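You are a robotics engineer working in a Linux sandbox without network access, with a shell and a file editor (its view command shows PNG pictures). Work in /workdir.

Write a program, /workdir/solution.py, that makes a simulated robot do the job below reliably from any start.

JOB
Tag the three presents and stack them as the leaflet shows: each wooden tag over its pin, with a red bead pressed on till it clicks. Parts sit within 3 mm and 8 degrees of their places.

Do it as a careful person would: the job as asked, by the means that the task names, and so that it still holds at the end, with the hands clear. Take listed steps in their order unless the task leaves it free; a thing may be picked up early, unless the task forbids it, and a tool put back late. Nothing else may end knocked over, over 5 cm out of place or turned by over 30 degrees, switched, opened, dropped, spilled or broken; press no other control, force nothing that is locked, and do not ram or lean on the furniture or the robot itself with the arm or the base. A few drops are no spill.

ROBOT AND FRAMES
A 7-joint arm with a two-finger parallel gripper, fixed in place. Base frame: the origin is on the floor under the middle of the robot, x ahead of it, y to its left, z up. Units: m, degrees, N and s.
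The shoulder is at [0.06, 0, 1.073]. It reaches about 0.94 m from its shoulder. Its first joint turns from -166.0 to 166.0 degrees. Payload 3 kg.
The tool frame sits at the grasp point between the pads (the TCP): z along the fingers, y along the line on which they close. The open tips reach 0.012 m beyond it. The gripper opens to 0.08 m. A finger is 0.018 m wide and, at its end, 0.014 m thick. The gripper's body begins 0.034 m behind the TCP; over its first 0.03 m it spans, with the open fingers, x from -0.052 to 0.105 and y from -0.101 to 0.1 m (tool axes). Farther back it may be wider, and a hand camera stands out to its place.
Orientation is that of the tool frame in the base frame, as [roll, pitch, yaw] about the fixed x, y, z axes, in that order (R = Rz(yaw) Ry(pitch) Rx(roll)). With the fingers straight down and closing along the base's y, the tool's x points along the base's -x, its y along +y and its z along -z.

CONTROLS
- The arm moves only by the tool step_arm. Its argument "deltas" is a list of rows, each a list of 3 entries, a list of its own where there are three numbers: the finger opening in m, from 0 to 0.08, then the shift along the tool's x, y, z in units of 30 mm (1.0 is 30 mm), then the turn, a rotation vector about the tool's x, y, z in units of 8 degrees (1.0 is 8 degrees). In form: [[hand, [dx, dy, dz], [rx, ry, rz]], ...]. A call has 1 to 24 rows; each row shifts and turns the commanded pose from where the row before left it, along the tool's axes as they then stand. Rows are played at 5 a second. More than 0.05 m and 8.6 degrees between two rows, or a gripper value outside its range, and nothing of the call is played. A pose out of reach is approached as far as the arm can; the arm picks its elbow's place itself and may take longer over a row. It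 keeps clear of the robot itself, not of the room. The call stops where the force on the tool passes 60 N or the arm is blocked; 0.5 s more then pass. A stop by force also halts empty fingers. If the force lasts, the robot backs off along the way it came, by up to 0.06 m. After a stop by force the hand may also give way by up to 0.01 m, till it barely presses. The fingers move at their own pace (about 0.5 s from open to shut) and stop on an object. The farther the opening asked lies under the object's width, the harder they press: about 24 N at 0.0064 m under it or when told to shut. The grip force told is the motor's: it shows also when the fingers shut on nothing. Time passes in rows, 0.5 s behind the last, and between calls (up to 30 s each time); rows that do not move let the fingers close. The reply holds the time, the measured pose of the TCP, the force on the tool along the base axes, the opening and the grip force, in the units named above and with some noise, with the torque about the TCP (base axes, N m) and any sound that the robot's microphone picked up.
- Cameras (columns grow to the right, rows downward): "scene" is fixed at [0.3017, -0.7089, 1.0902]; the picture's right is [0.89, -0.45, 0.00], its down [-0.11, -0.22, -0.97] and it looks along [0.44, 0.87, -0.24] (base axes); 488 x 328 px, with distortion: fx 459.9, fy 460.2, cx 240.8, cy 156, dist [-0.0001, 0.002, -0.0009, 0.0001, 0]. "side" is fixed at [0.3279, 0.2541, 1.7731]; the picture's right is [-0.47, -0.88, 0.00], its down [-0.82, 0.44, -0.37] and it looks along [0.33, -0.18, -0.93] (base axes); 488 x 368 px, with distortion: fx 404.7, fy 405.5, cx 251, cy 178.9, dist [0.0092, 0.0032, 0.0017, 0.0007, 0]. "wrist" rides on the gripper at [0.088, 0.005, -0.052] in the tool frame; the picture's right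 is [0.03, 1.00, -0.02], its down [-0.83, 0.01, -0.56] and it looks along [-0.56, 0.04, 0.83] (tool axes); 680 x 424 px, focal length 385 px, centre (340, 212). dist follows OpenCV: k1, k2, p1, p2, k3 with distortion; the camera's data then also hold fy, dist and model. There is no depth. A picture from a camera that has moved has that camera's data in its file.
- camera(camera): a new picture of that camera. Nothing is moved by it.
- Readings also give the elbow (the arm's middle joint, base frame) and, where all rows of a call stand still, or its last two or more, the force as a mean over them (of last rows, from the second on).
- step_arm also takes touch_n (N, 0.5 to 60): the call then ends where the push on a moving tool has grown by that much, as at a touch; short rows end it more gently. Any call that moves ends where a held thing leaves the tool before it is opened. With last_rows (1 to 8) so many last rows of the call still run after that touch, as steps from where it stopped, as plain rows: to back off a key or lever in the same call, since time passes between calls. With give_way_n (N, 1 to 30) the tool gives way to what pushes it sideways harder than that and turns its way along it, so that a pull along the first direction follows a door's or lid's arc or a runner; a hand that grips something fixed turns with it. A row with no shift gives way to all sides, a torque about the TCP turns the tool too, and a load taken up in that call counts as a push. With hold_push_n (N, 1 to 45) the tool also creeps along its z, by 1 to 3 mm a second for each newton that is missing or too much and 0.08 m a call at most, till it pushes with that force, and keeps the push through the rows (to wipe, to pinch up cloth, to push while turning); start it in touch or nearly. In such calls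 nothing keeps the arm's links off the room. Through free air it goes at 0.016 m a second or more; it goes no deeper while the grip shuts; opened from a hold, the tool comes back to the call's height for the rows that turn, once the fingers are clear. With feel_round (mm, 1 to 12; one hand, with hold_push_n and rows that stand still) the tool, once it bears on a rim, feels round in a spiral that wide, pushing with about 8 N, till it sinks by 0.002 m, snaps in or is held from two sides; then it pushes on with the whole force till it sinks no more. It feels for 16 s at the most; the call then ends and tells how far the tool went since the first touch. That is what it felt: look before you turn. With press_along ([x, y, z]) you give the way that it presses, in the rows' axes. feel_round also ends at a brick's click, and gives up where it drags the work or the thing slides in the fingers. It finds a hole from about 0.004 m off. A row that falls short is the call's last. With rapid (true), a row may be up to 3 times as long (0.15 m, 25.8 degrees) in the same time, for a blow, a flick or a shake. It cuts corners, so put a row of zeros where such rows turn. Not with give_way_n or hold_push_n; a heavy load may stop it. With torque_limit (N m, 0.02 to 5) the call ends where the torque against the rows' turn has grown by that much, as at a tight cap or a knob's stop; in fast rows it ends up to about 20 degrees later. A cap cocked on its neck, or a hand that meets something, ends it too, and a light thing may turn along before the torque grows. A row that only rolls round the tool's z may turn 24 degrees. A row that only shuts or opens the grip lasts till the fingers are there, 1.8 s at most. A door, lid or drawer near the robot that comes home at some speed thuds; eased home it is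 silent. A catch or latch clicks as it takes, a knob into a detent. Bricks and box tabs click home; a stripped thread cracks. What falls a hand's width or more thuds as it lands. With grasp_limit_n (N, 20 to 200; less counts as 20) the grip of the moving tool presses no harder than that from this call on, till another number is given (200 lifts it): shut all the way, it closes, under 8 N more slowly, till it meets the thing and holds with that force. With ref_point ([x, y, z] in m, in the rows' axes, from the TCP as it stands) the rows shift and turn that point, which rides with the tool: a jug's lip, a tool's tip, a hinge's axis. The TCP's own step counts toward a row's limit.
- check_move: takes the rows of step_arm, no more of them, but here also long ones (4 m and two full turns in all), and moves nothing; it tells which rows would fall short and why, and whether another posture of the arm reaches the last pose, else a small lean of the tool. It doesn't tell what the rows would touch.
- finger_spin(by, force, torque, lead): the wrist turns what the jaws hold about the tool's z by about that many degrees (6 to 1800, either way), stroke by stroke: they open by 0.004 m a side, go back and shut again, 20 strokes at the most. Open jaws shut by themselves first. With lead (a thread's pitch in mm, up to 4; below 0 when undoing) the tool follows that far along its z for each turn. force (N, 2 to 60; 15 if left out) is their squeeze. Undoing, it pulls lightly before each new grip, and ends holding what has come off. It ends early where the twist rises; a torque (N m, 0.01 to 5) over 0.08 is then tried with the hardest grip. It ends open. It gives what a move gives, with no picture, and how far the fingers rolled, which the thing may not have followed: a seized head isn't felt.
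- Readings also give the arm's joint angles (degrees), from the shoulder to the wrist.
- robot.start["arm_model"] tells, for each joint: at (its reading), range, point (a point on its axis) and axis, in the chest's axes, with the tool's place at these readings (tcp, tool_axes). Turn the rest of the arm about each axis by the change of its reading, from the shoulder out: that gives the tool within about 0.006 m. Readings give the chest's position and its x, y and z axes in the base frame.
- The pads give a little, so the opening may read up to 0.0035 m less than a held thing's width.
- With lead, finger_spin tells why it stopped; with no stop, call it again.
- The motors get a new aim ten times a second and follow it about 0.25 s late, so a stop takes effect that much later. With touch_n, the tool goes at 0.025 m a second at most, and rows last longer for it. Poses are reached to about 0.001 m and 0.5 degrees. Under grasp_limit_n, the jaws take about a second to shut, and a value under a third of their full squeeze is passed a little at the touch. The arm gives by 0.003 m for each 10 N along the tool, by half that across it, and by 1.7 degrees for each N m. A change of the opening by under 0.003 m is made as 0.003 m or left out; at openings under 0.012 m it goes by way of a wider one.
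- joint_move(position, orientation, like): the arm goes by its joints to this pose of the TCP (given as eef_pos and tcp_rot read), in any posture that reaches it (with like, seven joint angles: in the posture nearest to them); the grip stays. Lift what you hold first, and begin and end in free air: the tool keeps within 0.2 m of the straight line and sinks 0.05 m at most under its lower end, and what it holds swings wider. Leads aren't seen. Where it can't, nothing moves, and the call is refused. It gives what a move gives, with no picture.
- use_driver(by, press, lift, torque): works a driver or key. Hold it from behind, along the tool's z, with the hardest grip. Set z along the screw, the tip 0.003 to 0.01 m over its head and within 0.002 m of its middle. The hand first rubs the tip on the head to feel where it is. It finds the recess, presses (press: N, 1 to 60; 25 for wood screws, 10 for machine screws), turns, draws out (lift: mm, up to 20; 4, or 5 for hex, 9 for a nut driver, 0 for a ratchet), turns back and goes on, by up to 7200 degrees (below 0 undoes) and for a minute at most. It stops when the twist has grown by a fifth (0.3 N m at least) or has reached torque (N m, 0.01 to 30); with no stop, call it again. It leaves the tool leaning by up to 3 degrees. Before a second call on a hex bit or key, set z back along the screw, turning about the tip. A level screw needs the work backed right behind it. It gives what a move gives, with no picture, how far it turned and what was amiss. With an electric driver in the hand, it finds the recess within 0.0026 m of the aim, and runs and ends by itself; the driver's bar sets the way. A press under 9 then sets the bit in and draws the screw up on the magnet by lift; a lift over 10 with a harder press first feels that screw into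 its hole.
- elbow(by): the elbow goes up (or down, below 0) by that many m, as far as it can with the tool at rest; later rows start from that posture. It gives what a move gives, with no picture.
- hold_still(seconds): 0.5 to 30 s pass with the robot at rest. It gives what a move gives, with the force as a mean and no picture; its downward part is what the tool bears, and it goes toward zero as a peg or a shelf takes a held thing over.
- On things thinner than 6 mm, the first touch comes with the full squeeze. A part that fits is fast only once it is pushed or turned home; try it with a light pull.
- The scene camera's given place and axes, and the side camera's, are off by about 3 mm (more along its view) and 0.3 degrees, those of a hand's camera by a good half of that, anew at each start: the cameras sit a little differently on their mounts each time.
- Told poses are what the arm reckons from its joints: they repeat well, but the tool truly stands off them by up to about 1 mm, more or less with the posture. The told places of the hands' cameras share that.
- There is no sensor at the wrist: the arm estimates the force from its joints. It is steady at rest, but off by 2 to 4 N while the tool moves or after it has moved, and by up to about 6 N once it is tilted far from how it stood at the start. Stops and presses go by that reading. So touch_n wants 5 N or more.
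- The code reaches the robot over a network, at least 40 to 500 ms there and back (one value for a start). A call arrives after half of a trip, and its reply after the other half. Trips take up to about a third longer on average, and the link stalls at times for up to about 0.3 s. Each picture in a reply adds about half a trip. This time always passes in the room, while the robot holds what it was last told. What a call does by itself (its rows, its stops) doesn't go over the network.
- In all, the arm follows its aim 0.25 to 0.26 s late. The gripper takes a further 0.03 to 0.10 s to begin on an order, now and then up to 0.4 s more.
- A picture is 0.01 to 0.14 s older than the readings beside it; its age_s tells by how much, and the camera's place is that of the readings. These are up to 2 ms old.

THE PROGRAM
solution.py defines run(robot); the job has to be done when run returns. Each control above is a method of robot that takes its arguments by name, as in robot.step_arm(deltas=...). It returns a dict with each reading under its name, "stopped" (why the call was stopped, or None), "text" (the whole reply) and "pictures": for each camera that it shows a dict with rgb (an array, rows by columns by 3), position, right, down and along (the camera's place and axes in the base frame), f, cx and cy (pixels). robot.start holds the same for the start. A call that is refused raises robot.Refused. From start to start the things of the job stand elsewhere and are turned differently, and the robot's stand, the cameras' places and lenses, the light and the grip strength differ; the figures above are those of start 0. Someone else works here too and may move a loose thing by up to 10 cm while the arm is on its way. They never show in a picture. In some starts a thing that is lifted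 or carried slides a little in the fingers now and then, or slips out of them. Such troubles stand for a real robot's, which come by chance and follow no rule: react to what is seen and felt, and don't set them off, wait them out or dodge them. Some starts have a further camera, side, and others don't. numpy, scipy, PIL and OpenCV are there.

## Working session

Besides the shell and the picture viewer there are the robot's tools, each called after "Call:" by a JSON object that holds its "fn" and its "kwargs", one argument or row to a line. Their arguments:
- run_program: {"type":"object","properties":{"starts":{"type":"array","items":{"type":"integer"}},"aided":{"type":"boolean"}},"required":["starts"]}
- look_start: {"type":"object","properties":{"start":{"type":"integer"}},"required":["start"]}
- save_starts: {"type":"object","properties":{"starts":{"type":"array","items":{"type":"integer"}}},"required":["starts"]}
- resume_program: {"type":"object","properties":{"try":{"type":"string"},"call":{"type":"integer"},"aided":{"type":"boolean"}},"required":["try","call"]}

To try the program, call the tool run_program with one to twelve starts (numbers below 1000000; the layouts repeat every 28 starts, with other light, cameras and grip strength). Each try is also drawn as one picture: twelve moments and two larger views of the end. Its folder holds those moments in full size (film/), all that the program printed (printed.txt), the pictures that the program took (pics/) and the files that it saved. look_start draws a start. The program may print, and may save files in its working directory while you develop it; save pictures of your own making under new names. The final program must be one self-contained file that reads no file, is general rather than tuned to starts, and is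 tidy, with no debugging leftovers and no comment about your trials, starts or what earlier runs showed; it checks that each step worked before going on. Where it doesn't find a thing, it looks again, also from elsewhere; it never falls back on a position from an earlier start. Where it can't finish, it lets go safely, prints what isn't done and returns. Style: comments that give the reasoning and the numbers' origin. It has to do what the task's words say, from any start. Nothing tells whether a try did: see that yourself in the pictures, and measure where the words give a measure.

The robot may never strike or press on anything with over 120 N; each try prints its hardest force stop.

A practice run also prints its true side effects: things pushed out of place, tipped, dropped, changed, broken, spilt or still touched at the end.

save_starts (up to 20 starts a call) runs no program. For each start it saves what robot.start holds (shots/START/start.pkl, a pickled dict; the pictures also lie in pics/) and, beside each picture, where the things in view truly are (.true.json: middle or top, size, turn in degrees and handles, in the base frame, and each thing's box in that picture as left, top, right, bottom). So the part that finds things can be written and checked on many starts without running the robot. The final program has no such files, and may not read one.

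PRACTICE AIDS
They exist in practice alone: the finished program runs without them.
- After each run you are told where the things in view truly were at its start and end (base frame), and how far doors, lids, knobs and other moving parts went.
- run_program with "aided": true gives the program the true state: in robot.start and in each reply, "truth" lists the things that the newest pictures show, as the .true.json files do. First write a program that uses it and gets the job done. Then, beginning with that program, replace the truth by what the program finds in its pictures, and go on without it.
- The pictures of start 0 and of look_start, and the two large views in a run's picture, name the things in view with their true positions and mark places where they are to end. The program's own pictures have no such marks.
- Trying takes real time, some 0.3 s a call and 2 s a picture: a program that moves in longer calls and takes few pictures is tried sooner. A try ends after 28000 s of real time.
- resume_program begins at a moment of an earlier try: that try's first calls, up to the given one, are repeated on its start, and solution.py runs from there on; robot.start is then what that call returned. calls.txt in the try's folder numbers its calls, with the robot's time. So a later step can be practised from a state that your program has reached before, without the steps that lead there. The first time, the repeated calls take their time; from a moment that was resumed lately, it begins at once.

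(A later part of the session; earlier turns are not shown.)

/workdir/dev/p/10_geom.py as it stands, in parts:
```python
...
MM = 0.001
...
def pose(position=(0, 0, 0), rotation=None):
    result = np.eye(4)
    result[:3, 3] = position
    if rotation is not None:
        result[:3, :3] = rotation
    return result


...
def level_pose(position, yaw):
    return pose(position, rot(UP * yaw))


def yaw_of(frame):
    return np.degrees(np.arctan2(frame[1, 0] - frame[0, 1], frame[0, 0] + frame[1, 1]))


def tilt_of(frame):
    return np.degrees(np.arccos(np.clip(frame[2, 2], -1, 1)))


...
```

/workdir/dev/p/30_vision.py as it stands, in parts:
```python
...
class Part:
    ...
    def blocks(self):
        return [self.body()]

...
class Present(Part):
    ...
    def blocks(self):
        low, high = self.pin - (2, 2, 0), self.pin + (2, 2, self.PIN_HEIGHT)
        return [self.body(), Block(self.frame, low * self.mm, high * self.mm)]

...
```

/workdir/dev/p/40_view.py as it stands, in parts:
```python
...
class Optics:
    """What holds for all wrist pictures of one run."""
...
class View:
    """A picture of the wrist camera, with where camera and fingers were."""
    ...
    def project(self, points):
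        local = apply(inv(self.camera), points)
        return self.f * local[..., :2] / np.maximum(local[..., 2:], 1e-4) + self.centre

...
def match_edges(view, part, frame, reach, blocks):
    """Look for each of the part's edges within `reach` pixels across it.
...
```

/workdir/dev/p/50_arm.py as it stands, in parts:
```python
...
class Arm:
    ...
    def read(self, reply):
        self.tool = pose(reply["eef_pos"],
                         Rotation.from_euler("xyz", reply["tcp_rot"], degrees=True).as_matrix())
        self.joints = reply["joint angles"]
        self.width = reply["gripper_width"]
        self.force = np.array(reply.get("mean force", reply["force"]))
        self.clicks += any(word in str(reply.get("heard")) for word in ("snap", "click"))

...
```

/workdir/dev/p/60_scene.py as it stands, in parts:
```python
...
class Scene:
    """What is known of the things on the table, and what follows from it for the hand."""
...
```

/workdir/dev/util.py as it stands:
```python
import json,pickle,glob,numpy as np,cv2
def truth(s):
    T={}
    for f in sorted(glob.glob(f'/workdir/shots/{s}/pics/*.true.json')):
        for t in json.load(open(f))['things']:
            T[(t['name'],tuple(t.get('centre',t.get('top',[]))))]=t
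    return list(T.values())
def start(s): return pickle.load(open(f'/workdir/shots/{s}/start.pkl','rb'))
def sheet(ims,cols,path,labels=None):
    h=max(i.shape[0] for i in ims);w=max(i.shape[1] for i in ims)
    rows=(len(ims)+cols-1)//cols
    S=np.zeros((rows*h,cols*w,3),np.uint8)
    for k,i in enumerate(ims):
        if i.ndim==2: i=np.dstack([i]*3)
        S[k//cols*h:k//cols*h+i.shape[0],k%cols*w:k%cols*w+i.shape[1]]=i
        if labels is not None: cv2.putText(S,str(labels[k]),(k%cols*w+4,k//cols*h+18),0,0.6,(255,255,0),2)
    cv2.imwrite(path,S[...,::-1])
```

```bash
        Tags and beads go on with an upright hand, which reaches 0.79 m; and pressing on a pin
        that overhangs the board would tip the stack.
        """
        pins = np.array([present.seat + present.pin for present in self.presents])
        handles = pins + [tag.handle for tag in self.tags]
        spots = apply(frame, np.vstack([pins, handles]) * self.brown.mm)
        return max(radius_of(spots).max() - 0.79, self.board.body().beside(spots[:3]).max() + 0.01)

    def best_pull(self):
        """The shortest free way to draw the brown present by its pin into a place for work."""
        brown = self.brown
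        others = self.blocks(self.load_of(brown)) + self.stands
        outline = apply(inv(brown.frame), brown.body().surface(0.015))
        pulls = []
        for direction in range(0, 360, 15):
            step, frame, overlap = rot(UP * direction) @ (5 * MM, 0, 0), brown.frame, 0.0
            for count in range(1, 37):
                # A dragged box turns like one whose friction acts at its corners.
                pin = apply(frame, brown.pin * brown.mm)
                lever = pin - frame[:3, 3]
                turn = np.cross(lever, step) / (norm(brown.high * brown.mm) ** 2 + lever @ lever)
                frame = pose(pin + step, rot(np.degrees(turn))) @ pose(-pin) @ frame
                points = apply(frame, outline)
                overlap += sum(max(0, 5 * MM - block.beside(points).min()) for block in others)
                left = max(0.0, self.awkwardness(frame) + 0.012)
                pulls.append((count * 5 * MM + 3 * overlap + 10 * left, count * step))
        return min(pulls, key=lambda entry: entry[0])[1]


E
cat > p/70_job.py <<'E'
# ---------------------------------------------------------------- the job

RELEASE = 8 * MM            # how much wider than a part the fingers open to leave it
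HOVER = 30 * MM             # the height of the last look before a grasp
PRESS_LIMIT = 52            # N: push fits take up to 42, and the arm stops itself at 60


class Setback(Exception):
    """A step hasn't worked; it is begun again with a new look."""


class Job:
    def __init__(self, robot):
        self.robot = robot
        self.arm = Arm(robot)
        self.scene = Scene()
        self.held = None        # the part in the hand,
        self.hold = None        # the tool's pose in that part's frame,
        self.held_width = 0.0   # and the opening with which it was taken

    # ------------------------------------------------------------ getting about

    def travel(self, target, opening=None):
        """Go up, over everything that is in the way, and down to `target`."""
        arm, scene = self.arm, self.scene
        load = scene.load_of(self.held) if self.held else []
        points = [HAND_POINTS, finger_points(arm.width), finger_points(opening or arm.width)]
        points += [apply(inv(arm.tool), part.body().surface(0.01)) for part in load]
        points, obstacles = np.vstack(points), scene.obstacles(load)
        path = arm.sweep(target)
        allowed = max(scene.trespass(path[0]), scene.trespass(target)) + 0.015
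        heights = []
        for tool in path:
            height = tool[2, 3] + max(0, 0.01 - clearance(apply(tool, points), obstacles, 0.02))
            if scene.trespass(tool) > allowed:      # the palm then passes over a bottle's height
                height = max(height, scene.board.frame[2, 3] + 0.25)
            heights.append(height)
        # Without dips, and up one step early, since the arm cuts corners.
        heights = ndimage.maximum_filter1d(heights, 3)
        heights = np.minimum(np.maximum.accumulate(heights),
                             np.maximum.accumulate(heights[::-1])[::-1])
        path = [shifted(tool, UP * (z - tool[2, 3])) for tool, z in zip(path, heights)]
        arm.aim = arm.tool
        if heights[0] > arm.tool[2, 3] + 0.02:
            self.check(arm.move(path[0]))
        if opening is not None:
            arm.opening = min(opening, WIDE)
        if clearance(apply(target, points), obstacles, 0.02) > 0.01:
            self.check(arm.move(*path, target, rest=1))
        else:
            self.check(arm.move(*path))
            self.check(arm.move(target, rest=1, touch_n=10))

    def check(self, stopped):
        """Follow the held part after a move; see that it is still there and the move complete."""
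        part = self.held
        if part:
            self.scene.update(part, self.arm.tool @ inv(self.hold))
            if stopped:
                self.arm.grip(0)
            if self.arm.width < self.held_width / 3:
                self.held = None
                raise Setback(f"the {part.name} slipped out of the fingers")
        if stopped:
            raise Setback(f"the arm was stopped ({stopped})")

    def look_at(self, point, distance, heading):
        self.travel(self.arm.view_pose(point, distance, heading), None if self.held else WIDE)
        return self.arm.look()

    # ------------------------------------------------------------ finding things

    def overview(self, angle):
        """A picture of a table of usual height, over the whole depth of the arm's reach."""
        return self.look_at(polar(angle, 0.62, 0.75), 0.5, angle)

    def first_sight(self):
        """Find the brown present, beginning where the room's camera is pointed."""
        brown = self.scene.brown
        camera = self.robot.start["pictures"]["scene"]
        aim = max(range(-150, 151, 5), key=lambda angle:
                  unit(polar(angle, 0.7, 0.75) - camera["position"]) @ camera["along"])
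        for angle in aim + np.array([0, 25, -25, 50, -50, 80, -80, 110, -110, 145, -145]):
            if abs(angle) < 160:
                view = self.overview(angle)
                plane = level_pose(polar(angle, 0.66, 0.795), angle)
                fit = self.scene.best_fit(brown, view, search_part([view], brown, plane, (0.3, 0.35), 3))
                if fit and fit.count > 250:
                    brown.frame = fit.frame
                    return view
        raise Setback("the brown present is nowhere to be seen")

    def calibrate(self, views):
        """Fit the camera's mounting and the kit's size to pictures of the brown present."""
        brown = self.scene.brown
        # The first picture has told its direction; its distance goes with its size.
        eye, first, trials = views[0].camera[:3, 3], brown.mm, []
        for brown.mm in first * np.arange(0.92, 1.13, 0.02):
            guess = level_pose(eye + (brown.frame[:3, 3] - eye) * brown.mm / first,
                               yaw_of(brown.frame))
            trials.append((fit_part(views, brown, guess, (5, 5, 5, 1, 1, 2), (12, 8, 5)), brown.mm))
        fit, brown.mm = max(trials, key=lambda trial: trial[0].score)
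        fit = fit_part(views, brown, fit.frame, (20, 20, 20, 1, 1, 5),
                       (12, 10, 8, 5, 3, 3, 2, 2, 2, 2), calibrate=True)
        scores = [fit_part([view], brown, fit.frame, [0.001] * 6, (2,)).score for view in views]
        trace("calibrated", brown.mm * 1e3, self.arm.optics.correction[:3, 3] * 1e3, fit.frame, np.array(scores))
        if min(scores) < 0.45:
            brown.mm, self.arm.optics.correction = first, np.eye(4)
            raise Setback("the pictures of the brown present don't agree")
        brown.frame = fit.frame
        for part in (*self.scene.parts, self.scene.board):
            part.mm = brown.mm

    def touch_off(self):
        """Pictures can't tell how high the camera sits over the fingertips: feel it."""
        arm, brown = self.arm, self.scene.brown
        top = brown.frame[:3, 3]
        self.travel(hand_pose(top + UP * (TIP + 12 * MM), azimuth(top)), 0.0)
        arm.sink(28 * MM, 2 * MM, 6)
        error = arm.tool[2, 3] - TIP - top[2]
        arm.rise(HOVER)
        trace("touch", error * 1e3)
        if abs(error) > 10 * MM:
            raise Setback("the brown present's top isn't where it was seen")
        arm.optics.correction = shifted(arm.optics.correction, -error * arm.mount[2, :3])
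        brown.frame = level_pose(top + UP * error, yaw_of(brown.frame))

    def survey(self):
        scene, brown, board = self.scene, self.scene.brown, self.scene.board
        views = [self.first_sight()]
        top = brown.frame[:3, 3]
        angle = azimuth(top)
        side = np.copysign(20, azimuth(self.arm.tool[:3, 3]) - angle)
        views += [self.overview(angle + side), self.overview(angle - side)]
        # Near and far pictures tell the size; turning the hand tells where the camera sits.
        self.calibrate(views + [self.look_at(top, distance, angle + turn)
                                for distance, turn in ((0.2, -80), (0.3, 30), (0.24, 140))])
        self.touch_off()

        plane = level_pose(brown.at(-UP * Present.HEIGHT), angle - 90)
        fits = [fit_part(views, board, guess, (20, 20, 0.001, 0.001, 0.001, 5),
                         (20, 12, 8, 5, 3, 2), brown.blocks())
                for guess in search_part(views, board, plane, (0.3, 0.25), 3, 90)]
        fit = max(fits, key=lambda fit: fit.score, default=None)
        trace("board", [(f.score, f.count) for f in fits], fit.frame)
        if fit is None or fit.score < 0.3:
            raise Setback("the board isn't to be seen")
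        board.frame = fit.frame

        sightings = [(spot, self.look_at(spot, 0.38, azimuth(spot)))
                     for spot in board.at([(-240, 0, 0), (240, 0, 0)])]
        for part in scene.parts[1:]:
            fits = [scene.search(part, view, spot, 0.27, [board.frame[2, 3]])
                    for spot, view in sightings]
            if any(fits):
                part.frame = max(filter(None, fits), key=lambda fit: fit.score).frame
        for part in scene.parts:
            if part.frame is None:
                self.find(part)

    def find(self, part):
        """Look for a part round its last place, from several sides, then all over the board."""
        scene = self.scene
        spots = list(scene.board.at([(x, 0, 0) for x in (-330, -110, 110, 330)]))
        looks = [(spot, 0.36, turn) for turn in (0, 90) for spot in spots]
        if part.frame is not None:
            last = np.r_[part.middle()[:2], scene.board.frame[2, 3] + 0.02]
            looks = [(last, 0.33, turn) for turn in (0, 90, 180, -90)] + looks
        for spot, distance, turn in looks:
            view = self.look_at(spot, distance, azimuth(spot) + turn)
            # A search bears 2 cm of error in height, so the stack's three storeys will do.
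            levels = scene.board.frame[2, 3] + np.arange(3) * Present.HEIGHT * part.mm
            fit = scene.search(part, view, spot, 0.24, levels)
            if fit:
                known = part.frame
                scene.update(part, fit.frame)
                near = 0.3 if part is scene.brown else 0.2
                if scene.measure(part, self.look_at(part.middle(), near, azimuth(spot) + turn)):
                    return
                scene.update(part, known)
        raise Setback(f"the {part.name} is nowhere to be seen")

    def locate(self, part, heading):
        near = 0.3 if part is self.scene.brown else 0.2
        if not self.scene.measure(part, self.look_at(part.middle(), near, heading)):
            self.find(part)

    # ------------------------------------------------------------ taking and leaving

    def seize(self, part, grasp):
        arm, scene = self.arm, self.scene
        planned = part.frame @ grasp.pose
        self.travel(shifted(planned, UP * HOVER), grasp.opening)
        seen = scene.measure(part, arm.look())
        target = part.frame @ grasp.pose
        if not seen or apart(planned, target)[0] > 6 * MM:
            raise Setback(f"the {part.name} isn't where it was")
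        arm.settle(shifted(target, UP * HOVER), 1 * MM)
        depth = arm.tool[2, 3] - target[2, 3]
        if grasp.kind == "flat":
            # Only 3 mm of edge stand up: feel for the ground, then just clear it.
            arm.sink(depth + 6 * MM, force=6)
            if arm.tool[2, 3] > target[2, 3] + 1.5 * MM:
                raise Setback(f"the fingers met something at the {part.name}")
            arm.rise(arm.tool[2, 3] - arm.aim[2, 3] + 0.4 * MM)
        else:
            self.check(arm.sink(depth))
        arm.grip(0)
        # The pads give by up to 3.5 mm, and a tag may shift into a narrower hold.
        if not max(0.3 * grasp.width, grasp.width - 7 * MM) < arm.width < grasp.width + 5 * MM:
            arm.grip(grasp.opening)
            raise Setback(f"the fingers missed the {part.name}")

    def take(self, part, grasp):
        self.seize(part, grasp)
        self.held, self.hold, self.held_width = part, grasp.held, self.arm.width
        part.placed = False
        self.check(self.arm.rise(0.02))
        self.measure_held(self.arm.look())

    def measure_held(self, view):
        self.check(None)
        if not self.scene.measure(self.held, view, in_hand=True):
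            raise Setback(f"the {self.held.name} isn't seen in the fingers")
        trace("hold change", self.hold @ inv(self.arm.tool) @ self.held.frame)
        self.hold = inv(self.held.frame) @ self.arm.tool

    def let_go(self):
        self.check(None)
        self.held = None
        self.arm.grip(self.arm.width + RELEASE + 1 * MM)
        self.arm.rise(HOVER)

    def put_aside(self):
        """Leave the held part on a free piece of the board."""
        place = self.scene.free_place(self.held, self.hold, self.held_width)
        if place is not None:
            self.travel(shifted(place @ self.hold, UP * 0.012))
        ground = self.scene.board.frame[2, 3]
        self.arm.sink(self.held.at(UP * self.held.low[2])[2] - ground + 2 * MM, force=6)
        self.let_go()

    def bring(self, gap):
        """Carry the held part to `gap` above its goal; gives the tool's pose at the goal.

        Part and base are measured in one picture, so that errors of arm and camera cancel.
        """
        part, scene, arm = self.held, self.scene, self.arm
        turn = None
        for _ in range(5):
            efforts = {each: scene.leaving_effort(part, part.goal(each) @ self.hold, self.held_width)
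                       for each in part.TURNS}
            if turn is None or efforts[turn] == np.inf:
                turn = min(efforts, key=efforts.get)
            if efforts[turn] == np.inf:
                raise Setback(f"the {part.name} can't be put in place as it is held")
            planned = part.goal(turn) @ self.hold
            self.travel(shifted(planned, UP * gap))
            view = arm.look()
            self.measure_held(view)
            if not scene.measure(part.base, view):
                self.find(part.base)
            elif apart(planned, part.goal(turn) @ self.hold)[0] < 4 * MM:
                return part.goal(turn) @ self.hold
        raise Setback(f"the {part.name} couldn't be lined up")

    def set_present(self):
        arm = self.arm
        target = self.bring(HOVER)
        arm.settle(shifted(target, UP * 4 * MM), 0.5 * MM)
        arm.sink(arm.tool[2, 3] - target[2, 3] + 1.5 * MM, 2 * MM, 6)
        self.let_go()

    def thread_tag(self):
        arm, tag = self.arm, self.held
        pin = Present.PIN_HEIGHT * tag.mm
        for _ in range(4):
            target = self.bring(pin + 6 * MM)
            arm.settle(shifted(target, UP * (pin + 2 * MM)), 0.3 * MM, inv(self.hold)[:3, 3])
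            room = self.scene.room_under(arm.tool, arm.width + RELEASE, tag)
            stopped = arm.sink(min(room, arm.tool[2, 3] - target[2, 3]) - 0.7 * MM, 1.5 * MM, 6)
            # A tag that has met the pin's tip swings up in the fingers with hardly any force.
            self.measure_held(arm.look())
            aside, above, _ = tag.error()
            trace("threaded", stopped, np.array(tag.error()) * (1e3, 1e3, 1))
            if aside < 1.8 * MM and above < pin - 2.5 * MM:
                return self.let_go()
            self.check(arm.rise(pin + 6 * MM))
        raise Setback(f"the {tag.name} didn't go over its pin")

    def thread_bead(self):
        arm, bead = self.arm, self.held
        pin = (Present.PIN_HEIGHT - Tag.THICKNESS) * bead.mm
        target = self.bring(pin + 12 * MM)
        # The bore catches the pin from about 1 mm off. Sliding round on the pin's tip would
        # drag the light present along, so further tries are made in hops.
        hops = [(0, 0)] + [(1.4, angle) for angle in (0, 180, 60, 240, 120, 300)]
        hops += [(2.7, angle) for angle in (0, 180, 30, 210, 150, 330, 90, 270)]
        for radius, angle in hops:
            spot = target @ pose(rot(UP * angle) @ (radius * MM, 0, 0))
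            arm.settle(shifted(spot, UP * (pin + 2.5 * MM)), 0.3 * MM, inv(self.hold)[:3, 3])
            self.check(None)
            arm.sink(arm.tool[2, 3] - spot[2, 3] - 2 * MM, 1.2 * MM, 5)
            trace("bead down", radius, angle, (arm.tool - spot)[:3, 3] * 1e3)
            if arm.tool[2, 3] < spot[2, 3] + pin / 2:
                return self.let_go()
            arm.rise(spot[2, 3] + pin + 2.5 * MM - arm.aim[2, 3])
        raise Setback("the bead didn't go over its pin")

    def press(self, bead):
        """Press a bead home with the shut fingertips; in a grip it would slide at 14 N."""
        arm = self.arm
        top = bead.goal()[:3, 3] + UP * (Bead.RADIUS + Bead.CLICK_WAY) * bead.mm
        poses = [hand_pose(top + UP * TIP, yaw_of(bead.goal(turn))) for turn in bead.TURNS]
        target = min(poses, key=lambda tool: apart(tool, arm.tool)[1] / 200
                     + self.scene.effort(shifted(tool, -UP * 4 * MM), 0, bead))
        self.travel(shifted(target, UP * 0.015), 0.0)
        arm.settle(shifted(target, UP * 3 * MM), 0.5 * MM)
        start, idle, clicks = arm.tool, arm.force, arm.clicks
        for _ in range(24):
            push = arm.force - idle
            if arm.clicks > clicks or push[2] > PRESS_LIMIT or arm.tool[2, 3] < target[2, 3] - 7 * MM:
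                break
            # The arm yields 1 mm to 1.8 N and bends outward by a sixth of that. Unless the aim
            # makes up for it, and for sideways push and drift, the present is dragged along.
            down = np.clip((PRESS_LIMIT - push[2]) / 3, 1, 3) * MM
            aside = 0.1 * MM * push + 0.7 * (start - arm.tool)[:3, 3]
            if push[2] > 2:
                aside -= outward(top) * down / 6
            if arm.move(shifted(arm.aim, aside * (1, 1, 0) - UP * down), stride=2 * MM, rest=2):
                break
        bead.clicked = arm.clicks > clicks
        arm.move(start, stride=4 * MM)
        arm.rise(HOVER)

    # ------------------------------------------------------------ the steps

    def make_workable(self):
        """Draw the brown present by its pin to where it can be worked on, if it isn't there."""
        scene, arm, brown = self.scene, self.arm, self.scene.brown
        for _ in range(4):
            if scene.awkwardness(brown.frame) < 0:
                return
            pull = scene.best_pull()
            trace("pull", pull * 1e3, scene.awkwardness(brown.frame))
            grasp = scene.best_grasp(brown, brown.pin_grasps(), [shifted(brown.frame, pull)])
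            if grasp is None:
                break
            self.seize(brown, grasp)
            start = arm.tool
            arm.move(shifted(arm.aim, pull), stride=5 * MM, touch_n=15)
            scene.update(brown, shifted(brown.frame, (arm.tool - start)[:3, 3]))
            arm.grip(grasp.opening)
            arm.rise(HOVER)
            self.locate(brown, azimuth(brown.middle()))
        raise Setback("the brown present can't be brought within reach")

    def transfer(self, part):
        """Take a part to its goal; by way of the board if no one grasp serves both ends."""
        scene = self.scene
        for _ in range(3):
            goals = [part.goal(turn) for turn in part.TURNS]
            grasp = scene.best_grasp(part, part.grasps(), goals)
            heading = azimuth(part.middle()) + (twist_of(part.frame @ grasp.pose) if grasp else 0)
            self.locate(part, heading)
            grasp = scene.best_grasp(part, part.grasps(), goals)
            trace("grasp", part.name, grasp and (grasp.cost, grasp.kind, grasp.pose[:3, 3] * 1e3, lean_of(grasp.pose), twist_of(part.frame @ grasp.pose)))
            if grasp:
                self.take(part, grasp)
                {Present: self.set_present, Tag: self.thread_tag, Bead: self.thread_bead}[type(part)]()
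                return
            by_pin = part.pin_grasps() if isinstance(part, Present) else []
            grasp = scene.best_grasp(part, part.grasps() + by_pin)
            if grasp is None:
                break
            trace("relay", part.name, grasp.cost, grasp.kind, grasp.pose[:3, 3] * 1e3, lean_of(grasp.pose), twist_of(part.frame @ grasp.pose))
            self.take(part, grasp)
            self.put_aside()
        raise Setback(f"the {part.name} can't be gripped where it lies")

    def verify(self, part):
        """Look at a part that the hand has just left on its base."""
        tool = self.arm.tool
        view = self.look_at(part.middle(), 0.18, azimuth(tool[:3, 3]) + twist_of(tool))
        part.placed = False
        part.placed = (self.scene.measure(part.base, view) and self.scene.measure(part, view)
                       and part.in_place())
        trace("VERIFY", part.name, part.placed, np.array(part.error()) * (1e3, 1e3, 1))
        if not part.placed:
            raise Setback(f"the {part.name} doesn't sit right on the {part.base.name}")

    def install(self, part):
        self.make_workable()
        if not part.placed:
            clicks = self.arm.clicks
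            self.transfer(part)
            if isinstance(part, Bead):
                part.clicked = self.arm.clicks > clicks
            self.verify(part)
        if isinstance(part, Bead) and not part.clicked:
            self.press(part)
            self.verify(part)
            if not part.clicked:
                raise Setback(f"the bead on the {part.base.name} didn't click")

    def inspect(self):
        """Measure the whole stack anew, from further sides for what the first doesn't show."""
        scene = self.scene
        unseen = [scene.brown] + [part for part in scene.parts if part.placed]
        middle = scene.brown.at(UP * 25)
        headings = sorted(yaw_of(scene.brown.frame) + np.array([-90, 90]),
                          key=lambda heading: abs(wrap(heading - azimuth(middle) - TWIST_MIDDLE)))
        for heading in (headings[0], yaw_of(scene.brown.frame), headings[1]):
            if unseen:
                view = self.look_at(middle, 0.25, heading)
                unseen = [part for part in unseen if not scene.measure(part, view)
                          or (part.base and not part.in_place(1.4))]
        for part in scene.parts[1:]:
            trace("INSPECT", part.name, part in unseen, np.array(part.error()) * (1e3, 1e3, 1))
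        for part in unseen:
            part.placed = False

    def recover(self):
        """After a setback: get clear, with an empty hand."""
        self.arm.rise(0.02)
        try:
            self.check(None)
            if self.held:
                self.put_aside()
        except Setback:
            if self.held:
                self.arm.sink(0.15, force=6)
                self.held = None
                self.arm.grip(self.arm.width + RELEASE)
                self.arm.rise(HOVER)

    def persist(self, step, *arguments, tries=6):
        for left in reversed(range(tries)):
            try:
                return step(*arguments)
            except Setback as setback:
                trace("SETBACK", setback)
                self.recover()
                if not left:
                    raise
                print(f"Trying again: {setback}.")

    def undone(self):
        return [part for part in self.scene.parts[1:]
                if not part.placed or (isinstance(part, Bead) and not part.clicked)]

    def work(self):
        self.persist(self.survey, tries=3)
        for _ in range(3):
            for part in self.undone():
                self.persist(self.install, part)
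            self.persist(self.inspect)
            if not self.undone():
                return


def run(robot):
    job = Job(robot)
    try:
        job.work()
    except (Setback, robot.Refused) as reason:
        print(f"Giving up: {reason}.")
        job.recover()
    job.arm.rise(0.05)
    for part in job.undone():
        print(f"Not done: the {part.name} on the {part.base.name}.")
    if not job.undone():
        print("Done: the presents are stacked and tagged, and all three beads have clicked.")
E
cat > dbg.py <<'E'


import pickle,traceback,time
np.set_printoptions(suppress=True,precision=2,linewidth=200)
PICS=[]
LOG=open('log.txt','w',buffering=1)
def log(*a): print(*a,file=LOG)
def show(F): return f'{np.round(F[:3,3]*1e3,1)} yaw {yaw_of(F):.1f} tilt {tilt_of(F):.1f}'
def trace(*a): log(*[show(x) if isinstance(x,np.ndarray) and x.shape==(4,4) else round(float(x),3) if isinstance(x,float) else x for x in a])
class Spy:
    def __init__(s,r): s.r=r;s.start=r.start;s.Refused=r.Refused;s.n=0;s.last=r.start
    def __getattr__(s,name):
        def call(**k):
            o=getattr(s.r,name)(**k);s.n+=1
            if name=='camera':
                PICS.append(dict(name=str(s.n),pic={a:b for a,b in o['pictures'][k['camera']].items() if a!='rgb'},png=cv2.imencode('.png',np.asarray(o['pictures'][k['camera']]['rgb']))[1] if KEEP else None,p=np.array(s.last['eef_pos']),R=Rotation.from_euler('xyz',s.last['tcp_rot'],degrees=True).as_matrix(),w=s.last['gripper_width'],truth=o.get('truth'),
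                   state=[(p.frame,p.placed) for p in JOB[0].scene.parts],mm=JOB[0].scene.brown.mm,corr=JOB[0].arm.optics.correction,board=JOB[0].scene.board.frame))
                log(f'   #{s.n} pic {len(PICS)-1}')
                for t in o.get('truth') or []:
                    key=(t['name'],tuple(t.get('centre',())),t.get('yaw'),t.get('tilt'))
                    if key not in SEEN and any(w in t['name'] for w in ('present',' tag','bead')): SEEN.add(key);log('      TRUTH',*key)
            elif 'eef_pos' in o:
                s.last=o;ex={a:b for a,b in o.items() if a not in ('stopped','text','t','eef_pos','tcp_rot','force','moment','gripper_width','grasp_force','joint angles','elbow','chest position','chest axes','truth','pictures','mean force') and 'joints allow' not in a}
                log(f"   #{s.n} {o['t']} {name[:5]} n={len(k.get('deltas',[]))}",{a:b for a,b in k.items() if a!='deltas'} or '',np.array(o['eef_pos'])*1e3,'F',o.get('mean force',o['force']),'w',round(o['gripper_width']*1e3,1),'q',[round(x) for x in o['joint angles']],(o['stopped'] or '')[:110],ex or '')
            return o
        return call
KEEP=False;SEEN=set();JOB=[];_run=run;_init=Job.__init__
def _i(s,r): JOB.append(s);_init(s,r)
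Job.__init__=_i
def run(robot):
    r=Spy(robot)
    try: _run(r)
    except Exception: log(traceback.format_exc());print(traceback.format_exc()[-400:])
    finally: pickle.dump(PICS,open('pics.pkl','wb'));print('t',r.last['t'],'calls',r.n,'pics',len(PICS),'cpu %.0f'%time.process_time())
E
cat > mk.sh <<'E'
#!/bin/sh
cd /workdir/dev; cat p/*.py dbg.py > ../solution.py; python3 -m py_compile ../solution.py
E
chmod +x mk.sh; ./mk.sh; wc ../solution.py; ls ../runs/009_start0/pics | head -5; ls ../runs/009_start0/pics | wc -l
```

```text
 1504  9593 75077 ../solution.py
000_scene.json
000_scene.png
000_side.json
000_side.png
000_wrist.json
126
```

Call:
{"fn": "run_program", "kwargs": {
  "starts": [7,8,0],
  "aided": true
}}

```text
start 7: the program ran to its end; ended at 479 s after 261 calls; force stops 0; side effects: none; picture: runs/013_start7/film.png
truly, at the start (base frame, m): big brown present middle [0.507, 0.495, 0.771], turned 142.0 degrees; slim green present middle [0.342, 0.464, 0.771], turned 21.0 degrees; starry present middle [0.273, 0.681, 0.771], turned 109.0 degrees; reindeer tag middle [0.733, 0.253, 0.752], turned 121.0 degrees; nutcracker tag middle [0.686, 0.312, 0.752], turned -70.0 degrees; candy cane tag middle [0.63, 0.366, 0.752], turned 136.0 degrees; red bead middle [0.588, 0.305, 0.751], turned 16.0 degrees; red bead middle [0.511, 0.261, 0.751], turned -83.0 degrees; red bead middle [0.65, 0.245, 0.751], turned 27.0 degrees; tagging board middle [0.475, 0.453, 0.742], turned -48.0 degrees
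truly, at the end (base frame, m): big brown present middle [0.507, 0.495, 0.771], turned 142.0 degrees; slim green present middle [0.504, 0.497, 0.814], turned 142.0 degrees; starry present middle [0.328, 0.556, 0.771], turned 147.0 degrees; reindeer tag middle [0.733, 0.253, 0.752], turned 121.0 degrees; nutcracker tag middle [0.686, 0.312, 0.752], turned -70.0 degrees; candy cane tag middle [0.63, 0.366, 0.752], turned 136.0 degrees; red bead middle [0.589, 0.305, 0.751], turned 16.0 degrees; red bead middle [0.511, 0.261, 0.751], turned -83.0 degrees; red bead middle [0.65, 0.245, 0.751], turned 27.0 degrees; tagging board middle [0.475, 0.453, 0.742], turned -48.0 degrees; tagging leaflet middle [0.681, 0.695, 0.867], turned -60.0 degrees; pen pot middle [0.407, 0.944, 0.783], turned -123.0 degrees
Trying again: the starry present can't be put in place as it is held.
Trying again: the starry present can't be put in place as it is held.
Trying again: the starry present can't be put in place as it is held.
Trying again: the starry present can't be put in place as it is held.
Trying again: the starry present can't be put in place as it is held.
Giving up: the starry present can't be put in place as it is held.
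Not done: the starry present on the brown present.
Not done: the reindeer tag on the brown present.
Not done: the nutcracker tag on the green present.
Not done: the candy cane tag on the starry present.
Not done: the red bead on the brown present.
Not done: the red bead on the green present.
Not done: the red bead on the starry present.
t 479.3 calls 261 pics 79 cpu 43

start 8: the program ran to its end; ended at 199 s after 148 calls; force stops 0; side effects: none; picture: runs/013_start8/film.png
truly, at the start (base frame, m): big brown present middle [0.43, 0.481, 0.784], turned -35.0 degrees; slim green present middle [0.349, 0.348, 0.784], turned -111.0 degrees; starry present middle [0.167, 0.723, 0.784], turned 77.0 degrees; reindeer tag middle [0.693, 0.298, 0.766], turned 157.0 degrees; nutcracker tag middle [0.625, 0.354, 0.766], turned 127.0 degrees; candy cane tag middle [0.567, 0.387, 0.766], turned -11.0 degrees; red bead middle [0.65, 0.217, 0.765], turned -24.0 degrees; red bead middle [0.542, 0.339, 0.765], turned 12.0 degrees; red bead middle [0.577, 0.171, 0.765], turned -156.0 degrees
truly, at the end (base frame, m): big brown present middle [0.43, 0.481, 0.784], turned -35.0 degrees; slim green present middle [0.282, 0.602, 0.784], turned -35.0 degrees; starry present middle [0.167, 0.723, 0.784], turned 77.0 degrees; reindeer tag middle [0.693, 0.298, 0.766], turned 157.0 degrees; nutcracker tag middle [0.625, 0.354, 0.766], turned 127.0 degrees; candy cane tag middle [0.567, 0.387, 0.766], turned -11.0 degrees; red bead middle [0.65, 0.217, 0.765], turned -24.0 degrees; red bead middle [0.542, 0.339, 0.765], turned 12.0 degrees; red bead middle [0.577, 0.171, 0.765], turned -156.0 degrees; tagging board middle [0.402, 0.447, 0.757],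 turned -37.0 degrees; tagging leaflet middle [0.522, 0.74, 0.881], turned -24.0 degrees
Trying again: the green present doesn't sit right on the brown present.
Trying again: the green present doesn't sit right on the brown present.
Trying again: the green present can't be put in place as it is held.
Trying again: the green present isn't seen in the fingers.
Trying again: the green present doesn't sit right on the brown present.
Giving up: the green present can't be put in place as it is held.
Not done: the green present on the brown present.
Not done: the starry present on the brown present.
Not done: the reindeer tag on the brown present.
Not done: the nutcracker tag on the green present.
Not done: the candy cane tag on the starry present.
Not done: the red bead on the brown present.
Not done: the red bead on the green present.
Not done: the red bead on the starry present.
t 199.0 calls 148 pics 36 cpu 15

start 0: the program ran to its end; ended at 268 s after 121 calls; force stops 0; side effects: none; picture: runs/013_start0/film.png
truly, at the start (base frame, m): big brown present middle [0.661, 0.105, 0.772], turned -175.0 degrees; slim green present middle [0.641, 0.31, 0.772], turned 40.0 degrees; starry present middle [0.77, 0.433, 0.772], turned -6.0 degrees; reindeer tag middle [0.758, -0.227, 0.754], turned -84.0 degrees; nutcracker tag middle [0.751, -0.148, 0.754], turned -90.0 degrees; candy cane tag middle [0.751, -0.082, 0.754], turned -89.0 degrees; red bead middle [0.644, -0.218, 0.753], turned 16.0 degrees; red bead middle [0.572, -0.1, 0.753], turned 144.0 degrees; red bead middle [0.635, -0.126, 0.753], turned 122.0 degrees
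truly, at the end (base frame, m): big brown present middle [0.661, 0.105, 0.772], turned -175.0 degrees; slim green present middle [0.641, 0.31, 0.772], turned 40.0 degrees; starry present middle [0.77, 0.433, 0.772], turned -6.0 degrees; reindeer tag middle [0.758, -0.227, 0.754], turned -84.0 degrees; nutcracker tag middle [0.751, -0.148, 0.754], turned -90.0 degrees; candy cane tag middle [0.751, -0.082, 0.754], turned -89.0 degrees; red bead middle [0.645, -0.218, 0.753], turned 16.0 degrees; red bead middle [0.572, -0.1, 0.753], turned 144.0 degrees; red bead middle [0.636, -0.126, 0.753], turned 123.0 degrees; tagging board middle [0.691, 0.085, 0.745], turned -90.0 degrees; tagging leaflet middle [1.003, 0.184, 0.87], turned -89.0 degrees
Trying again: the brown present is nowhere to be seen.
Trying again: the brown present is nowhere to be seen.
Trying again: the green present isn't where it was.
Trying again: the green present isn't where it was.
Trying again: the green present isn't where it was.
Trying again: the green present isn't where it was.
Trying again: the green present isn't where it was.
Giving up: the green present isn't where it was.
Not done: the green present on the brown present.
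Not done: the starry present on the brown present.
Not done: the reindeer tag on the brown present.
Not done: the nutcracker tag on the green present.
Not done: the candy cane tag on the starry present.
Not done: the red bead on the brown present.
Not done: the red bead on the green present.
Not done: the red bead on the starry present.
t 268.4 calls 121 pics 41 cpu 20
```

```bash
cd /workdir/runs; ls 013_start0; echo; grep -v "^   #.*step" 013_start0/log.txt | cut -c1-170 | head -90
```

```text
calls.txt
film
film.png
log.txt
pics
pics.pkl
printed.txt
solution.py

   #2 pic 0
      TRUTH big brown present (0.661, 0.105, 0.772) -175.0 0
      TRUTH slim green present (0.641, 0.31, 0.772) 40.0 0
      TRUTH starry present (0.77, 0.433, 0.772) -6.0 0
      TRUTH reindeer tag (0.758, -0.227, 0.754) -84.0 0
      TRUTH nutcracker tag (0.751, -0.148, 0.754) -90.0 0
      TRUTH candy cane tag (0.751, -0.082, 0.754) -89.0 0
      TRUTH red bead (0.644, -0.218, 0.753) 16.0 0
      TRUTH red bead (0.572, -0.1, 0.753) 144.0 0
      TRUTH red bead (0.635, -0.126, 0.753) 122.0 0
brown present fit 0.071 662.0 [660.1 105.7 781.2] yaw -175.3 tilt 4.8 True
brown present fit 0.286 702.0 [703.5 109.1 778.5] yaw -175.4 tilt 2.7 True
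brown present fit 0.2 649.0 [608.   67.3 796.1] yaw 4.6 tilt 0.4 True
   #4 pic 1
brown present fit 0.286 501.0 [662.3 102.3 782.7] yaw -174.6 tilt 2.2 True
brown present fit 0.016 519.0 [661.1  70.5 788. ] yaw 5.0 tilt 4.5 True
brown present fit 0.037 540.0 [703.2 105.1 781.6] yaw -175.0 tilt 1.4 True
   #6 pic 2
brown present fit 0.5 662.0 [662.2 109.8 782.1] yaw -176.1 tilt 2.0 True
brown present fit 0.029 702.0 [703.8 113.8 780.3] yaw -176.0 tilt 1.5 True
brown present fit 0.0 623.0 [611.2  65.7 795.7] yaw 5.0 tilt 1.3 True
   #8 pic 3
brown present fit 0.028 413.0 [591.8 336.2 808.2] yaw -1.0 tilt 19.2 False
brown present fit 0.024 660.0 [536.5 401.9 797.1] yaw 89.2 tilt 6.5 False
brown present fit 0.0 391.0 [604.8 309.5 787.5] yaw -1.5 tilt 14.9 False
   #11 pic 4
brown present fit 0.0 742.0 [ 742.  -474.8  798.6] yaw 92.0 tilt 4.6 False
brown present fit 0.077 702.0 [ 442.5 -479.4  797.3] yaw -91.6 tilt 0.6 False
brown present fit 0.0 702.0 [ 712.3 -472.4  789.3] yaw -92.1 tilt 9.4 False
   #14 pic 5
brown present fit 0.226 702.0 [ 85.3 846.7 794.6] yaw -0.0 tilt 1.2 True
brown present fit 0.231 702.0 [113.8 845.2 796. ] yaw 0.8 tilt 1.6 True
brown present fit 0.235 702.0 [ 59.3 841.9 798.7] yaw 0.3 tilt 1.5 True
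   #17 pic 6
brown present fit 0.142 702.0 [ 418.6 -595.3  803.8] yaw 90.1 tilt 5.0 True
brown present fit 0.074 621.0 [ 682.3 -551.   807.4] yaw -85.7 tilt 3.2 False
brown present fit 0.051 675.0 [ 675.1 -551.   802.3] yaw -80.2 tilt 10.4 False
   #20 pic 7
brown present fit 0.294 588.0 [-86.3 812.  793.4] yaw 0.9 tilt 1.9 True
brown present fit 0.294 660.0 [-82.8 742.4 801.4] yaw -89.8 tilt 1.7 False
brown present fit 0.123 678.0 [-34.6 763.9 783.9] yaw -89.5 tilt 1.8 True
   #24 pic 8
brown present fit 0.099 722.0 [ 295.2 -611.6  797.2] yaw 93.0 tilt 2.0 True
brown present fit 0.13 662.0 [ 297.  -567.2  793.1] yaw 88.0 tilt 2.7 True
brown present fit 0.081 615.0 [ 264.1 -536.6  789.6] yaw -92.7 tilt 4.9 True
   #26 pic 9
brown present fit 0.058 702.0 [-283.1 -616.   783.6] yaw 178.5 tilt 3.2 False
brown present fit 0.206 702.0 [-133.3 -641.7  800.1] yaw -1.5 tilt 3.8 False
brown present fit 0.25 702.0 [-190.7 -558.5  790.3] yaw 89.5 tilt 2.5 False
SETBACK the brown present is nowhere to be seen
   #30 pic 10
brown present fit 0.214 662.0 [659.9 105.8 781.3] yaw -175.3 tilt 4.9 True
brown present fit 0.291 702.0 [703.7 109.2 778.4] yaw -175.4 tilt 2.7 True
brown present fit 0.0 641.0 [607.5  67.4 792.1] yaw 4.9 tilt 8.7 True
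   #32 pic 11
brown present fit 0.385 497.0 [662.5 102.6 782.1] yaw -174.7 tilt 2.0 True
brown present fit 0.014 519.0 [661.2  70.8 787.7] yaw 5.0 tilt 4.6 True
brown present fit 0.0 392.0 [612.1  65.1 784.1] yaw 5.8 tilt 3.8 True
   #34 pic 12
brown present fit 0.304 680.0 [663.8 110.  781. ] yaw -175.9 tilt 1.3 True
brown present fit 0.015 702.0 [704.  113.5 780.4] yaw -175.9 tilt 1.3 True
brown present fit 0.0 620.0 [609.2  63.9 799.4] yaw 5.2 tilt 1.6 True
   #36 pic 13
brown present fit 0.014 663.0 [541.3 400.4 789.1] yaw 91.5 tilt 3.3 False
brown present fit 0.0 464.0 [599.7 335.4 793.7] yaw 1.0 tilt 2.0 False
brown present fit 0.191 565.0 [208.1 821.2 793.5] yaw -0.3 tilt 0.4 True
   #39 pic 14
brown present fit 0.08 662.0 [ 443.  -443.2  807.8] yaw -92.7 tilt 3.1 False
brown present fit 0.0 742.0 [ 747.7 -578.9  795.4] yaw 91.1 tilt 1.5 False
brown present fit 0.065 742.0 [ 744.6 -548.3  796.1] yaw 89.4 tilt 2.7 False
   #42 pic 15
brown present fit 0.218 702.0 [ 84.6 846.  795.5] yaw 0.1 tilt 1.7 True
brown present fit 0.218 702.0 [113.3 847.1 794.3] yaw 0.3 tilt 1.4 True
brown present fit 0.206 702.0 [ 58.  844.4 796.8] yaw 0.6 tilt 1.9 True
   #45 pic 16
brown present fit 0.13 742.0 [ 422.7 -592.6  806.1] yaw 90.5 tilt 4.4 True
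brown present fit 0.094 702.0 [ 391.  -542.4  796.2] yaw -90.3 tilt 8.6 False
brown present fit 0.094 702.0 [ 391.2 -527.8  795. ] yaw -90.2 tilt 8.1 True
   #48 pic 17
brown present fit 0.221 575.0 [-85.2 814.3 791.5] yaw -1.1 tilt 1.4 True
brown present fit 0.299 660.0 [-82.7 742.7 801. ] yaw -89.8 tilt 1.7 False
brown present fit 0.123 675.0 [-34.7 764.4 783.3] yaw -89.4 tilt 1.8 True
   #52 pic 18
brown present fit 0.097 619.0 [ 260.8 -536.1  789.3] yaw -93.7 tilt 5.1 False
brown present fit 0.167 696.0 [ 295.7 -611.4  790.7] yaw 91.0 tilt 3.0 True
brown present fit 0.109 667.0 [ 290.4 -569.   797.4] yaw 89.0 tilt 1.5 True
   #54 pic 19
brown present fit 0.074 702.0 [-280.9 -613.5  792.1] yaw 176.7 tilt 3.2 False
brown present fit 0.191 702.0 [-133.2 -641.9  799.6] yaw -1.8 tilt 2.8 False
brown present fit 0.162 702.0 [-190.8 -556.8  789.4] yaw 89.7 tilt 2.8 False
```

```bash
cd /workdir/dev; cat > vis.py <<'E'
import glob as _g,time,os
for _f in sorted(_g.glob('/workdir/dev/p/*.py')): exec(compile(open(_f).read(),_f,'exec'))
from util import *
np.set_printoptions(suppress=True,precision=2,linewidth=200)
def show(F): return f'{np.round(F[:3,3]*1e3,1)} yaw {yaw_of(F):.1f} tilt {tilt_of(F):.1f}'
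QUIET=[0]
def trace(*a):
    if not QUIET[0]: print(*[show(x) if isinstance(x,np.ndarray) and x.shape==(4,4) else round(float(x),3) if isinstance(x,float) else x for x in a])
def load(r):
    P=pickle.load(open(f'/workdir/runs/{r}/pics.pkl','rb'));o=Optics();V=[]
    fs=sorted(_g.glob(f'/workdir/runs/{r}/pics/*wrist.png'))[-len(P):]
    for k,p in enumerate(P):
        if 'rgb' not in p['pic']: p['pic']['rgb']=cv2.imdecode(p['png'],1) if p['png'] is not None else cv2.imread(fs[k])[...,::-1].copy()
        v=View(p['pic'],pose(p['p'],p['R']),p['w'],o);v.name=p['name'];v.truth=p['truth'];v.rec=p;V.append(v)
    return o,V
def scene_at(v):
    S=Scene();p=v.rec;v.optics.correction=p['corr'];S.board.frame=p['board'];S.board.mm=p['mm']
    for part,(f,pl) in zip(S.parts,p['state']): part.frame=f;part.placed=pl;part.mm=p['mm']
    return S
def overlay(v,shape,frame,blocks=(),k=2,im=None):
    if im is None: im=cv2.resize(np.uint8(255*(v.rgb/255)**.7),None,fx=k,fy=k,interpolation=cv2.INTER_CUBIC)
    pts,pull,off,found,_=match_edges(v,shape,frame,2,blocks)
    for u,o,f in zip(v.project(pts),off,found):
        cv2.circle(im,tuple(np.int32(np.round(((u+.5)*k-.5)*16))),14,(0,255,0) if f and abs(o)<.7 else (255,255,0) if f and abs(o)<1.5 else (0,80,255),-1,cv2.LINE_AA,4)
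    return im
def true_frame(part,t,s):
    if isinstance(part,Present): return level_pose([*t['centre'][:2],t['centre'][2]+.0165*s],t['yaw'])
    return level_pose(t['centre'],t['yaw'])@pose(-(part.low+part.high)/2*s*MM)
E
cat > sv.py <<'E'
# sv.py run k1 k2 ... : pictures with the state known at the NEXT picture (suffix b: state before; r: raw)
from vis import *
import sys
o,V=load(sys.argv[1]);ims=[];ks=sys.argv[2:];z=2 if len(ks)==1 else 1
for a in ks:
    k=int(a.rstrip('br'));v=V[k];S=scene_at(V[min(k+(a[-1]!='b'),len(V)-1)]);im=None
    for p in S.parts:
        if p.frame is not None and a[-1]!='r': im=overlay(v,p,p.frame,S.blocks([p]),z,im)
    ims.append(im if im is not None else cv2.resize(v.rgb,None,fx=z,fy=z))
sheet(ims,min(2,len(ims)),'../v/a.png',ks)
E
ls ../runs/013_start7/pics/*wrist.png | wc -l; grep -v "^   #.*step" ../runs/013_start0/log.txt | cut -c1-150 | sed -n '91,175p'; python3 sv.py 013_start0 0r 29b 30b 31b
```

```text
80
SETBACK the brown present is nowhere to be seen
   #58 pic 20
brown present fit 0.107 662.0 [660.3 105.7 780.8] yaw -175.3 tilt 4.6 True
brown present fit 0.295 702.0 [702.9 109.1 778.6] yaw -175.4 tilt 2.9 True
brown present fit 0.219 642.0 [607.8  67.2 794. ] yaw 4.6 tilt 1.8 True
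   #60 pic 21
brown present fit 0.643 486.0 [662.4 102.8 782.5] yaw -174.7 tilt 1.9 True
brown present fit 0.019 501.0 [661.2  70.8 787.6] yaw 5.1 tilt 4.4 True
brown present fit 0.019 520.0 [704.5 105.6 781. ] yaw -175.3 tilt 0.8 True
   #62 pic 22
   #64 pic 23
   #66 pic 24
   #68 pic 25
   #70 pic 26
calibrated 0.936 [-0.32  0.57  0.93] [660.6 105.1 789.3] yaw -175.4 tilt 0.0 [0.92 0.81 0.96 1.   0.99 0.99]
touch -1.504
board [(np.float64(0.8680555555555556), np.float64(581.0)), (np.float64(0.1388888888888889), np.float64(601.0)), (np.float64(0.125), np.float64(557.0)
   #76 pic 27
      TRUTH red bead (0.645, -0.218, 0.753) 16.0 0
      TRUTH red bead (0.636, -0.126, 0.753) 123.0 0
   #78 pic 28
green present fit 0.985 342.0 [641.4 311.7 785.1] yaw 40.0 tilt 1.2 True
green present fit 0.088 342.0 [632.  323.8 784.1] yaw 40.5 tilt 1.5 True
green present fit 0.143 203.0 [676.  172.8 790.2] yaw -84.5 tilt 5.0 True
green present fit 0.204 382.0 [789.  444.5 772.5] yaw -4.2 tilt 5.8 True
green present fit 0.039 350.0 [824.3  59.  815.5] yaw 175.2 tilt 5.2 True
green present fit 0.0 123.0 [699.4  44.9 784.1] yaw -86.8 tilt 1.0 False
green present fit 0.005 292.0 [671.5  40.5 789. ] yaw -85.5 tilt 5.3 False
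green present fit 0.037 184.0 [745.1  44.  792.4] yaw -87.5 tilt 3.5 False
starry present fit 0.972 358.0 [769.6 433.8 787.6] yaw -5.8 tilt 0.2 True
starry present fit 0.219 342.0 [771.5 454.2 787.8] yaw -5.1 tilt 0.9 True
starry present fit 0.194 358.0 [768.2 411.6 786.6] yaw 175.7 tilt 1.9 True
starry present fit 0.169 304.0 [685.1 182.9 802.7] yaw -86.1 tilt 5.2 False
starry present fit 0.0 358.0 [ 791.1 -312.6  775.7] yaw 90.8 tilt 20.5 False
starry present fit 0.037 358.0 [ 844.9 -303.7  789. ] yaw -89.5 tilt 23.6 False
starry present fit 0.0 358.0 [ 753.2 -351.3  774.1] yaw -1.7 tilt 10.1 False
starry present fit 0.019 358.0 [ 807.6 -293.9  803.8] yaw 88.5 tilt 26.1 False
reindeer tag fit 0.0 0.0 [765.8  68.5 748.6] yaw 122.4 tilt 0.0 False
reindeer tag fit 0.176 44.0 [770.1  80.3 756.3] yaw 110.7 tilt 3.9 False
reindeer tag fit 0.75 8.0 [755.6 160.9 749.6] yaw 110.9 tilt 0.3 False
reindeer tag fit 0.263 139.0 [752.2 168.9 749.8] yaw 79.5 tilt 3.1 False
reindeer tag fit 0.966 488.0 [ 772.2 -224.7  754.7] yaw -83.3 tilt 0.4 True
reindeer tag fit 0.468 488.0 [ 779.  -153.7  709.6] yaw 88.4 tilt 9.2 False
reindeer tag fit 0.4 488.0 [762.  -70.1 725.2] yaw 77.6 tilt 1.5 False
reindeer tag fit 0.247 488.0 [ 796.6 -245.4  709.2] yaw 133.0 tilt 11.4 True
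nutcracker tag fit 0.278 20.0 [725.1 170.8 748.8] yaw 90.9 tilt 0.1 False
nutcracker tag fit 0.0 102.0 [601.2 170.7 742.7] yaw 83.8 tilt 1.2 False
nutcracker tag fit 0.0 7.0 [724.9 166.1 748.4] yaw 93.9 tilt 0.1 False
nutcracker tag fit 0.167 7.0 [745.3 173.8 752.5] yaw -77.4 tilt 0.5 True
nutcracker tag fit 0.756 557.0 [ 789.7 -147.3  755. ] yaw -89.4 tilt 0.5 True
nutcracker tag fit 0.608 557.0 [ 712.1 -147.6  758.6] yaw 90.2 tilt 2.8 True
nutcracker tag fit 0.488 557.0 [ 716.7 -147.6  758.2] yaw 90.2 tilt 4.5 True
nutcracker tag fit 0.6 557.0 [ 709.9 -148.4  755.8] yaw 91.1 tilt 3.5 True
candy cane tag fit 0.045 39.0 [615.2 381.5 746.4] yaw 30.8 tilt 0.2 False
candy cane tag fit 0.15 466.0 [955.6 228.6 766. ] yaw 98.4 tilt 3.5 True
candy cane tag fit 0.044 144.0 [756.7 173.1 759.5] yaw -93.2 tilt 2.5 False
candy cane tag fit 0.038 77.0 [750.  151.8 748.9] yaw 124.8 tilt 2.3 False
candy cane tag fit 0.92 548.0 [782.8 -80.6 755.2] yaw -88.4 tilt 0.5 True
candy cane tag fit 0.28 90.0 [ 799.8 -150.3  737.4] yaw -98.2 tilt 7.6 False
candy cane tag fit 0.48 548.0 [721.6 -87.6 747.8] yaw 109.0 tilt 6.5 True
candy cane tag fit 0.435 548.0 [716.3 -86.2 779. ] yaw 93.7 tilt 8.7 True
red bead fit 0.0 38.0 [658.2 178.4 752.4] yaw -153.6 tilt 0.0 False
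red bead fit 0.0 0.0 [762.1  80.6 752.4] yaw -153.6 tilt 0.0 False
red bead fit 0.053 34.0 [607.6 173.3 752.4] yaw -153.6 tilt 0.0 False
red bead fit 0.0 0.0 [801.5  82.1 752.4] yaw -153.6 tilt 0.0 False
red bead fit 1.0 60.0 [572.5 -99.3 752.4] yaw 167.6 tilt 0.0 True
red bead fit 0.75 60.0 [ 635.9 -125.6  752.4] yaw 167.6 tilt 0.0 True
red bead fit 1.0 60.0 [ 645.  -217.7  752.4] yaw 167.6 tilt 0.0 True
red bead fit 0.625 20.0 [776.2 -81.3 752.4] yaw 167.6 tilt 0.0 False
red bead fit 0.0 38.0 [658.2 178.4 752.4] yaw -153.6 tilt 0.0 False
red bead fit 0.0 0.0 [762.1  80.6 752.4] yaw -153.6 tilt 0.0 False
red bead fit 0.053 34.0 [607.6 173.3 752.4] yaw -153.6 tilt 0.0 False
red bead fit 0.0 0.0 [801.5  82.1 752.4] yaw -153.6 tilt 0.0 False
red bead fit 1.0 7.0 [572.6 -99.  752.4] yaw 167.6 tilt 0.0 False
red bead fit 0.75 60.0 [ 635.9 -125.6  752.4] yaw 167.6 tilt 0.0 True
red bead fit 1.0 60.0 [ 645.  -217.7  752.4] yaw 167.6 tilt 0.0 True
red bead fit 0.625 20.0 [776.2 -81.3 752.4] yaw 167.6 tilt 0.0 False
red bead fit 0.0 38.0 [658.2 178.4 752.4] yaw -153.6 tilt 0.0 False
red bead fit 0.0 0.0 [762.1  80.6 752.4] yaw -153.6 tilt 0.0 False
red bead fit 0.053 34.0 [607.6 173.3 752.4] yaw -153.6 tilt 0.0 False
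red bead fit 0.0 0.0 [801.5  82.1 752.4] yaw -153.6 tilt 0.0 False
red bead fit 1.0 7.0 [572.6 -99.  752.4] yaw 167.6 tilt 0.0 False
red bead fit 0.75 60.0 [ 635.9 -125.6  752.4] yaw 167.6 tilt 0.0 True
red bead fit 1.0 4.0 [ 645.3 -218.   752.4] yaw 167.6 tilt 0.0 False
red bead fit 0.625 20.0 [776.2 -81.3 752.4] yaw 167.6 tilt 0.0 False
```

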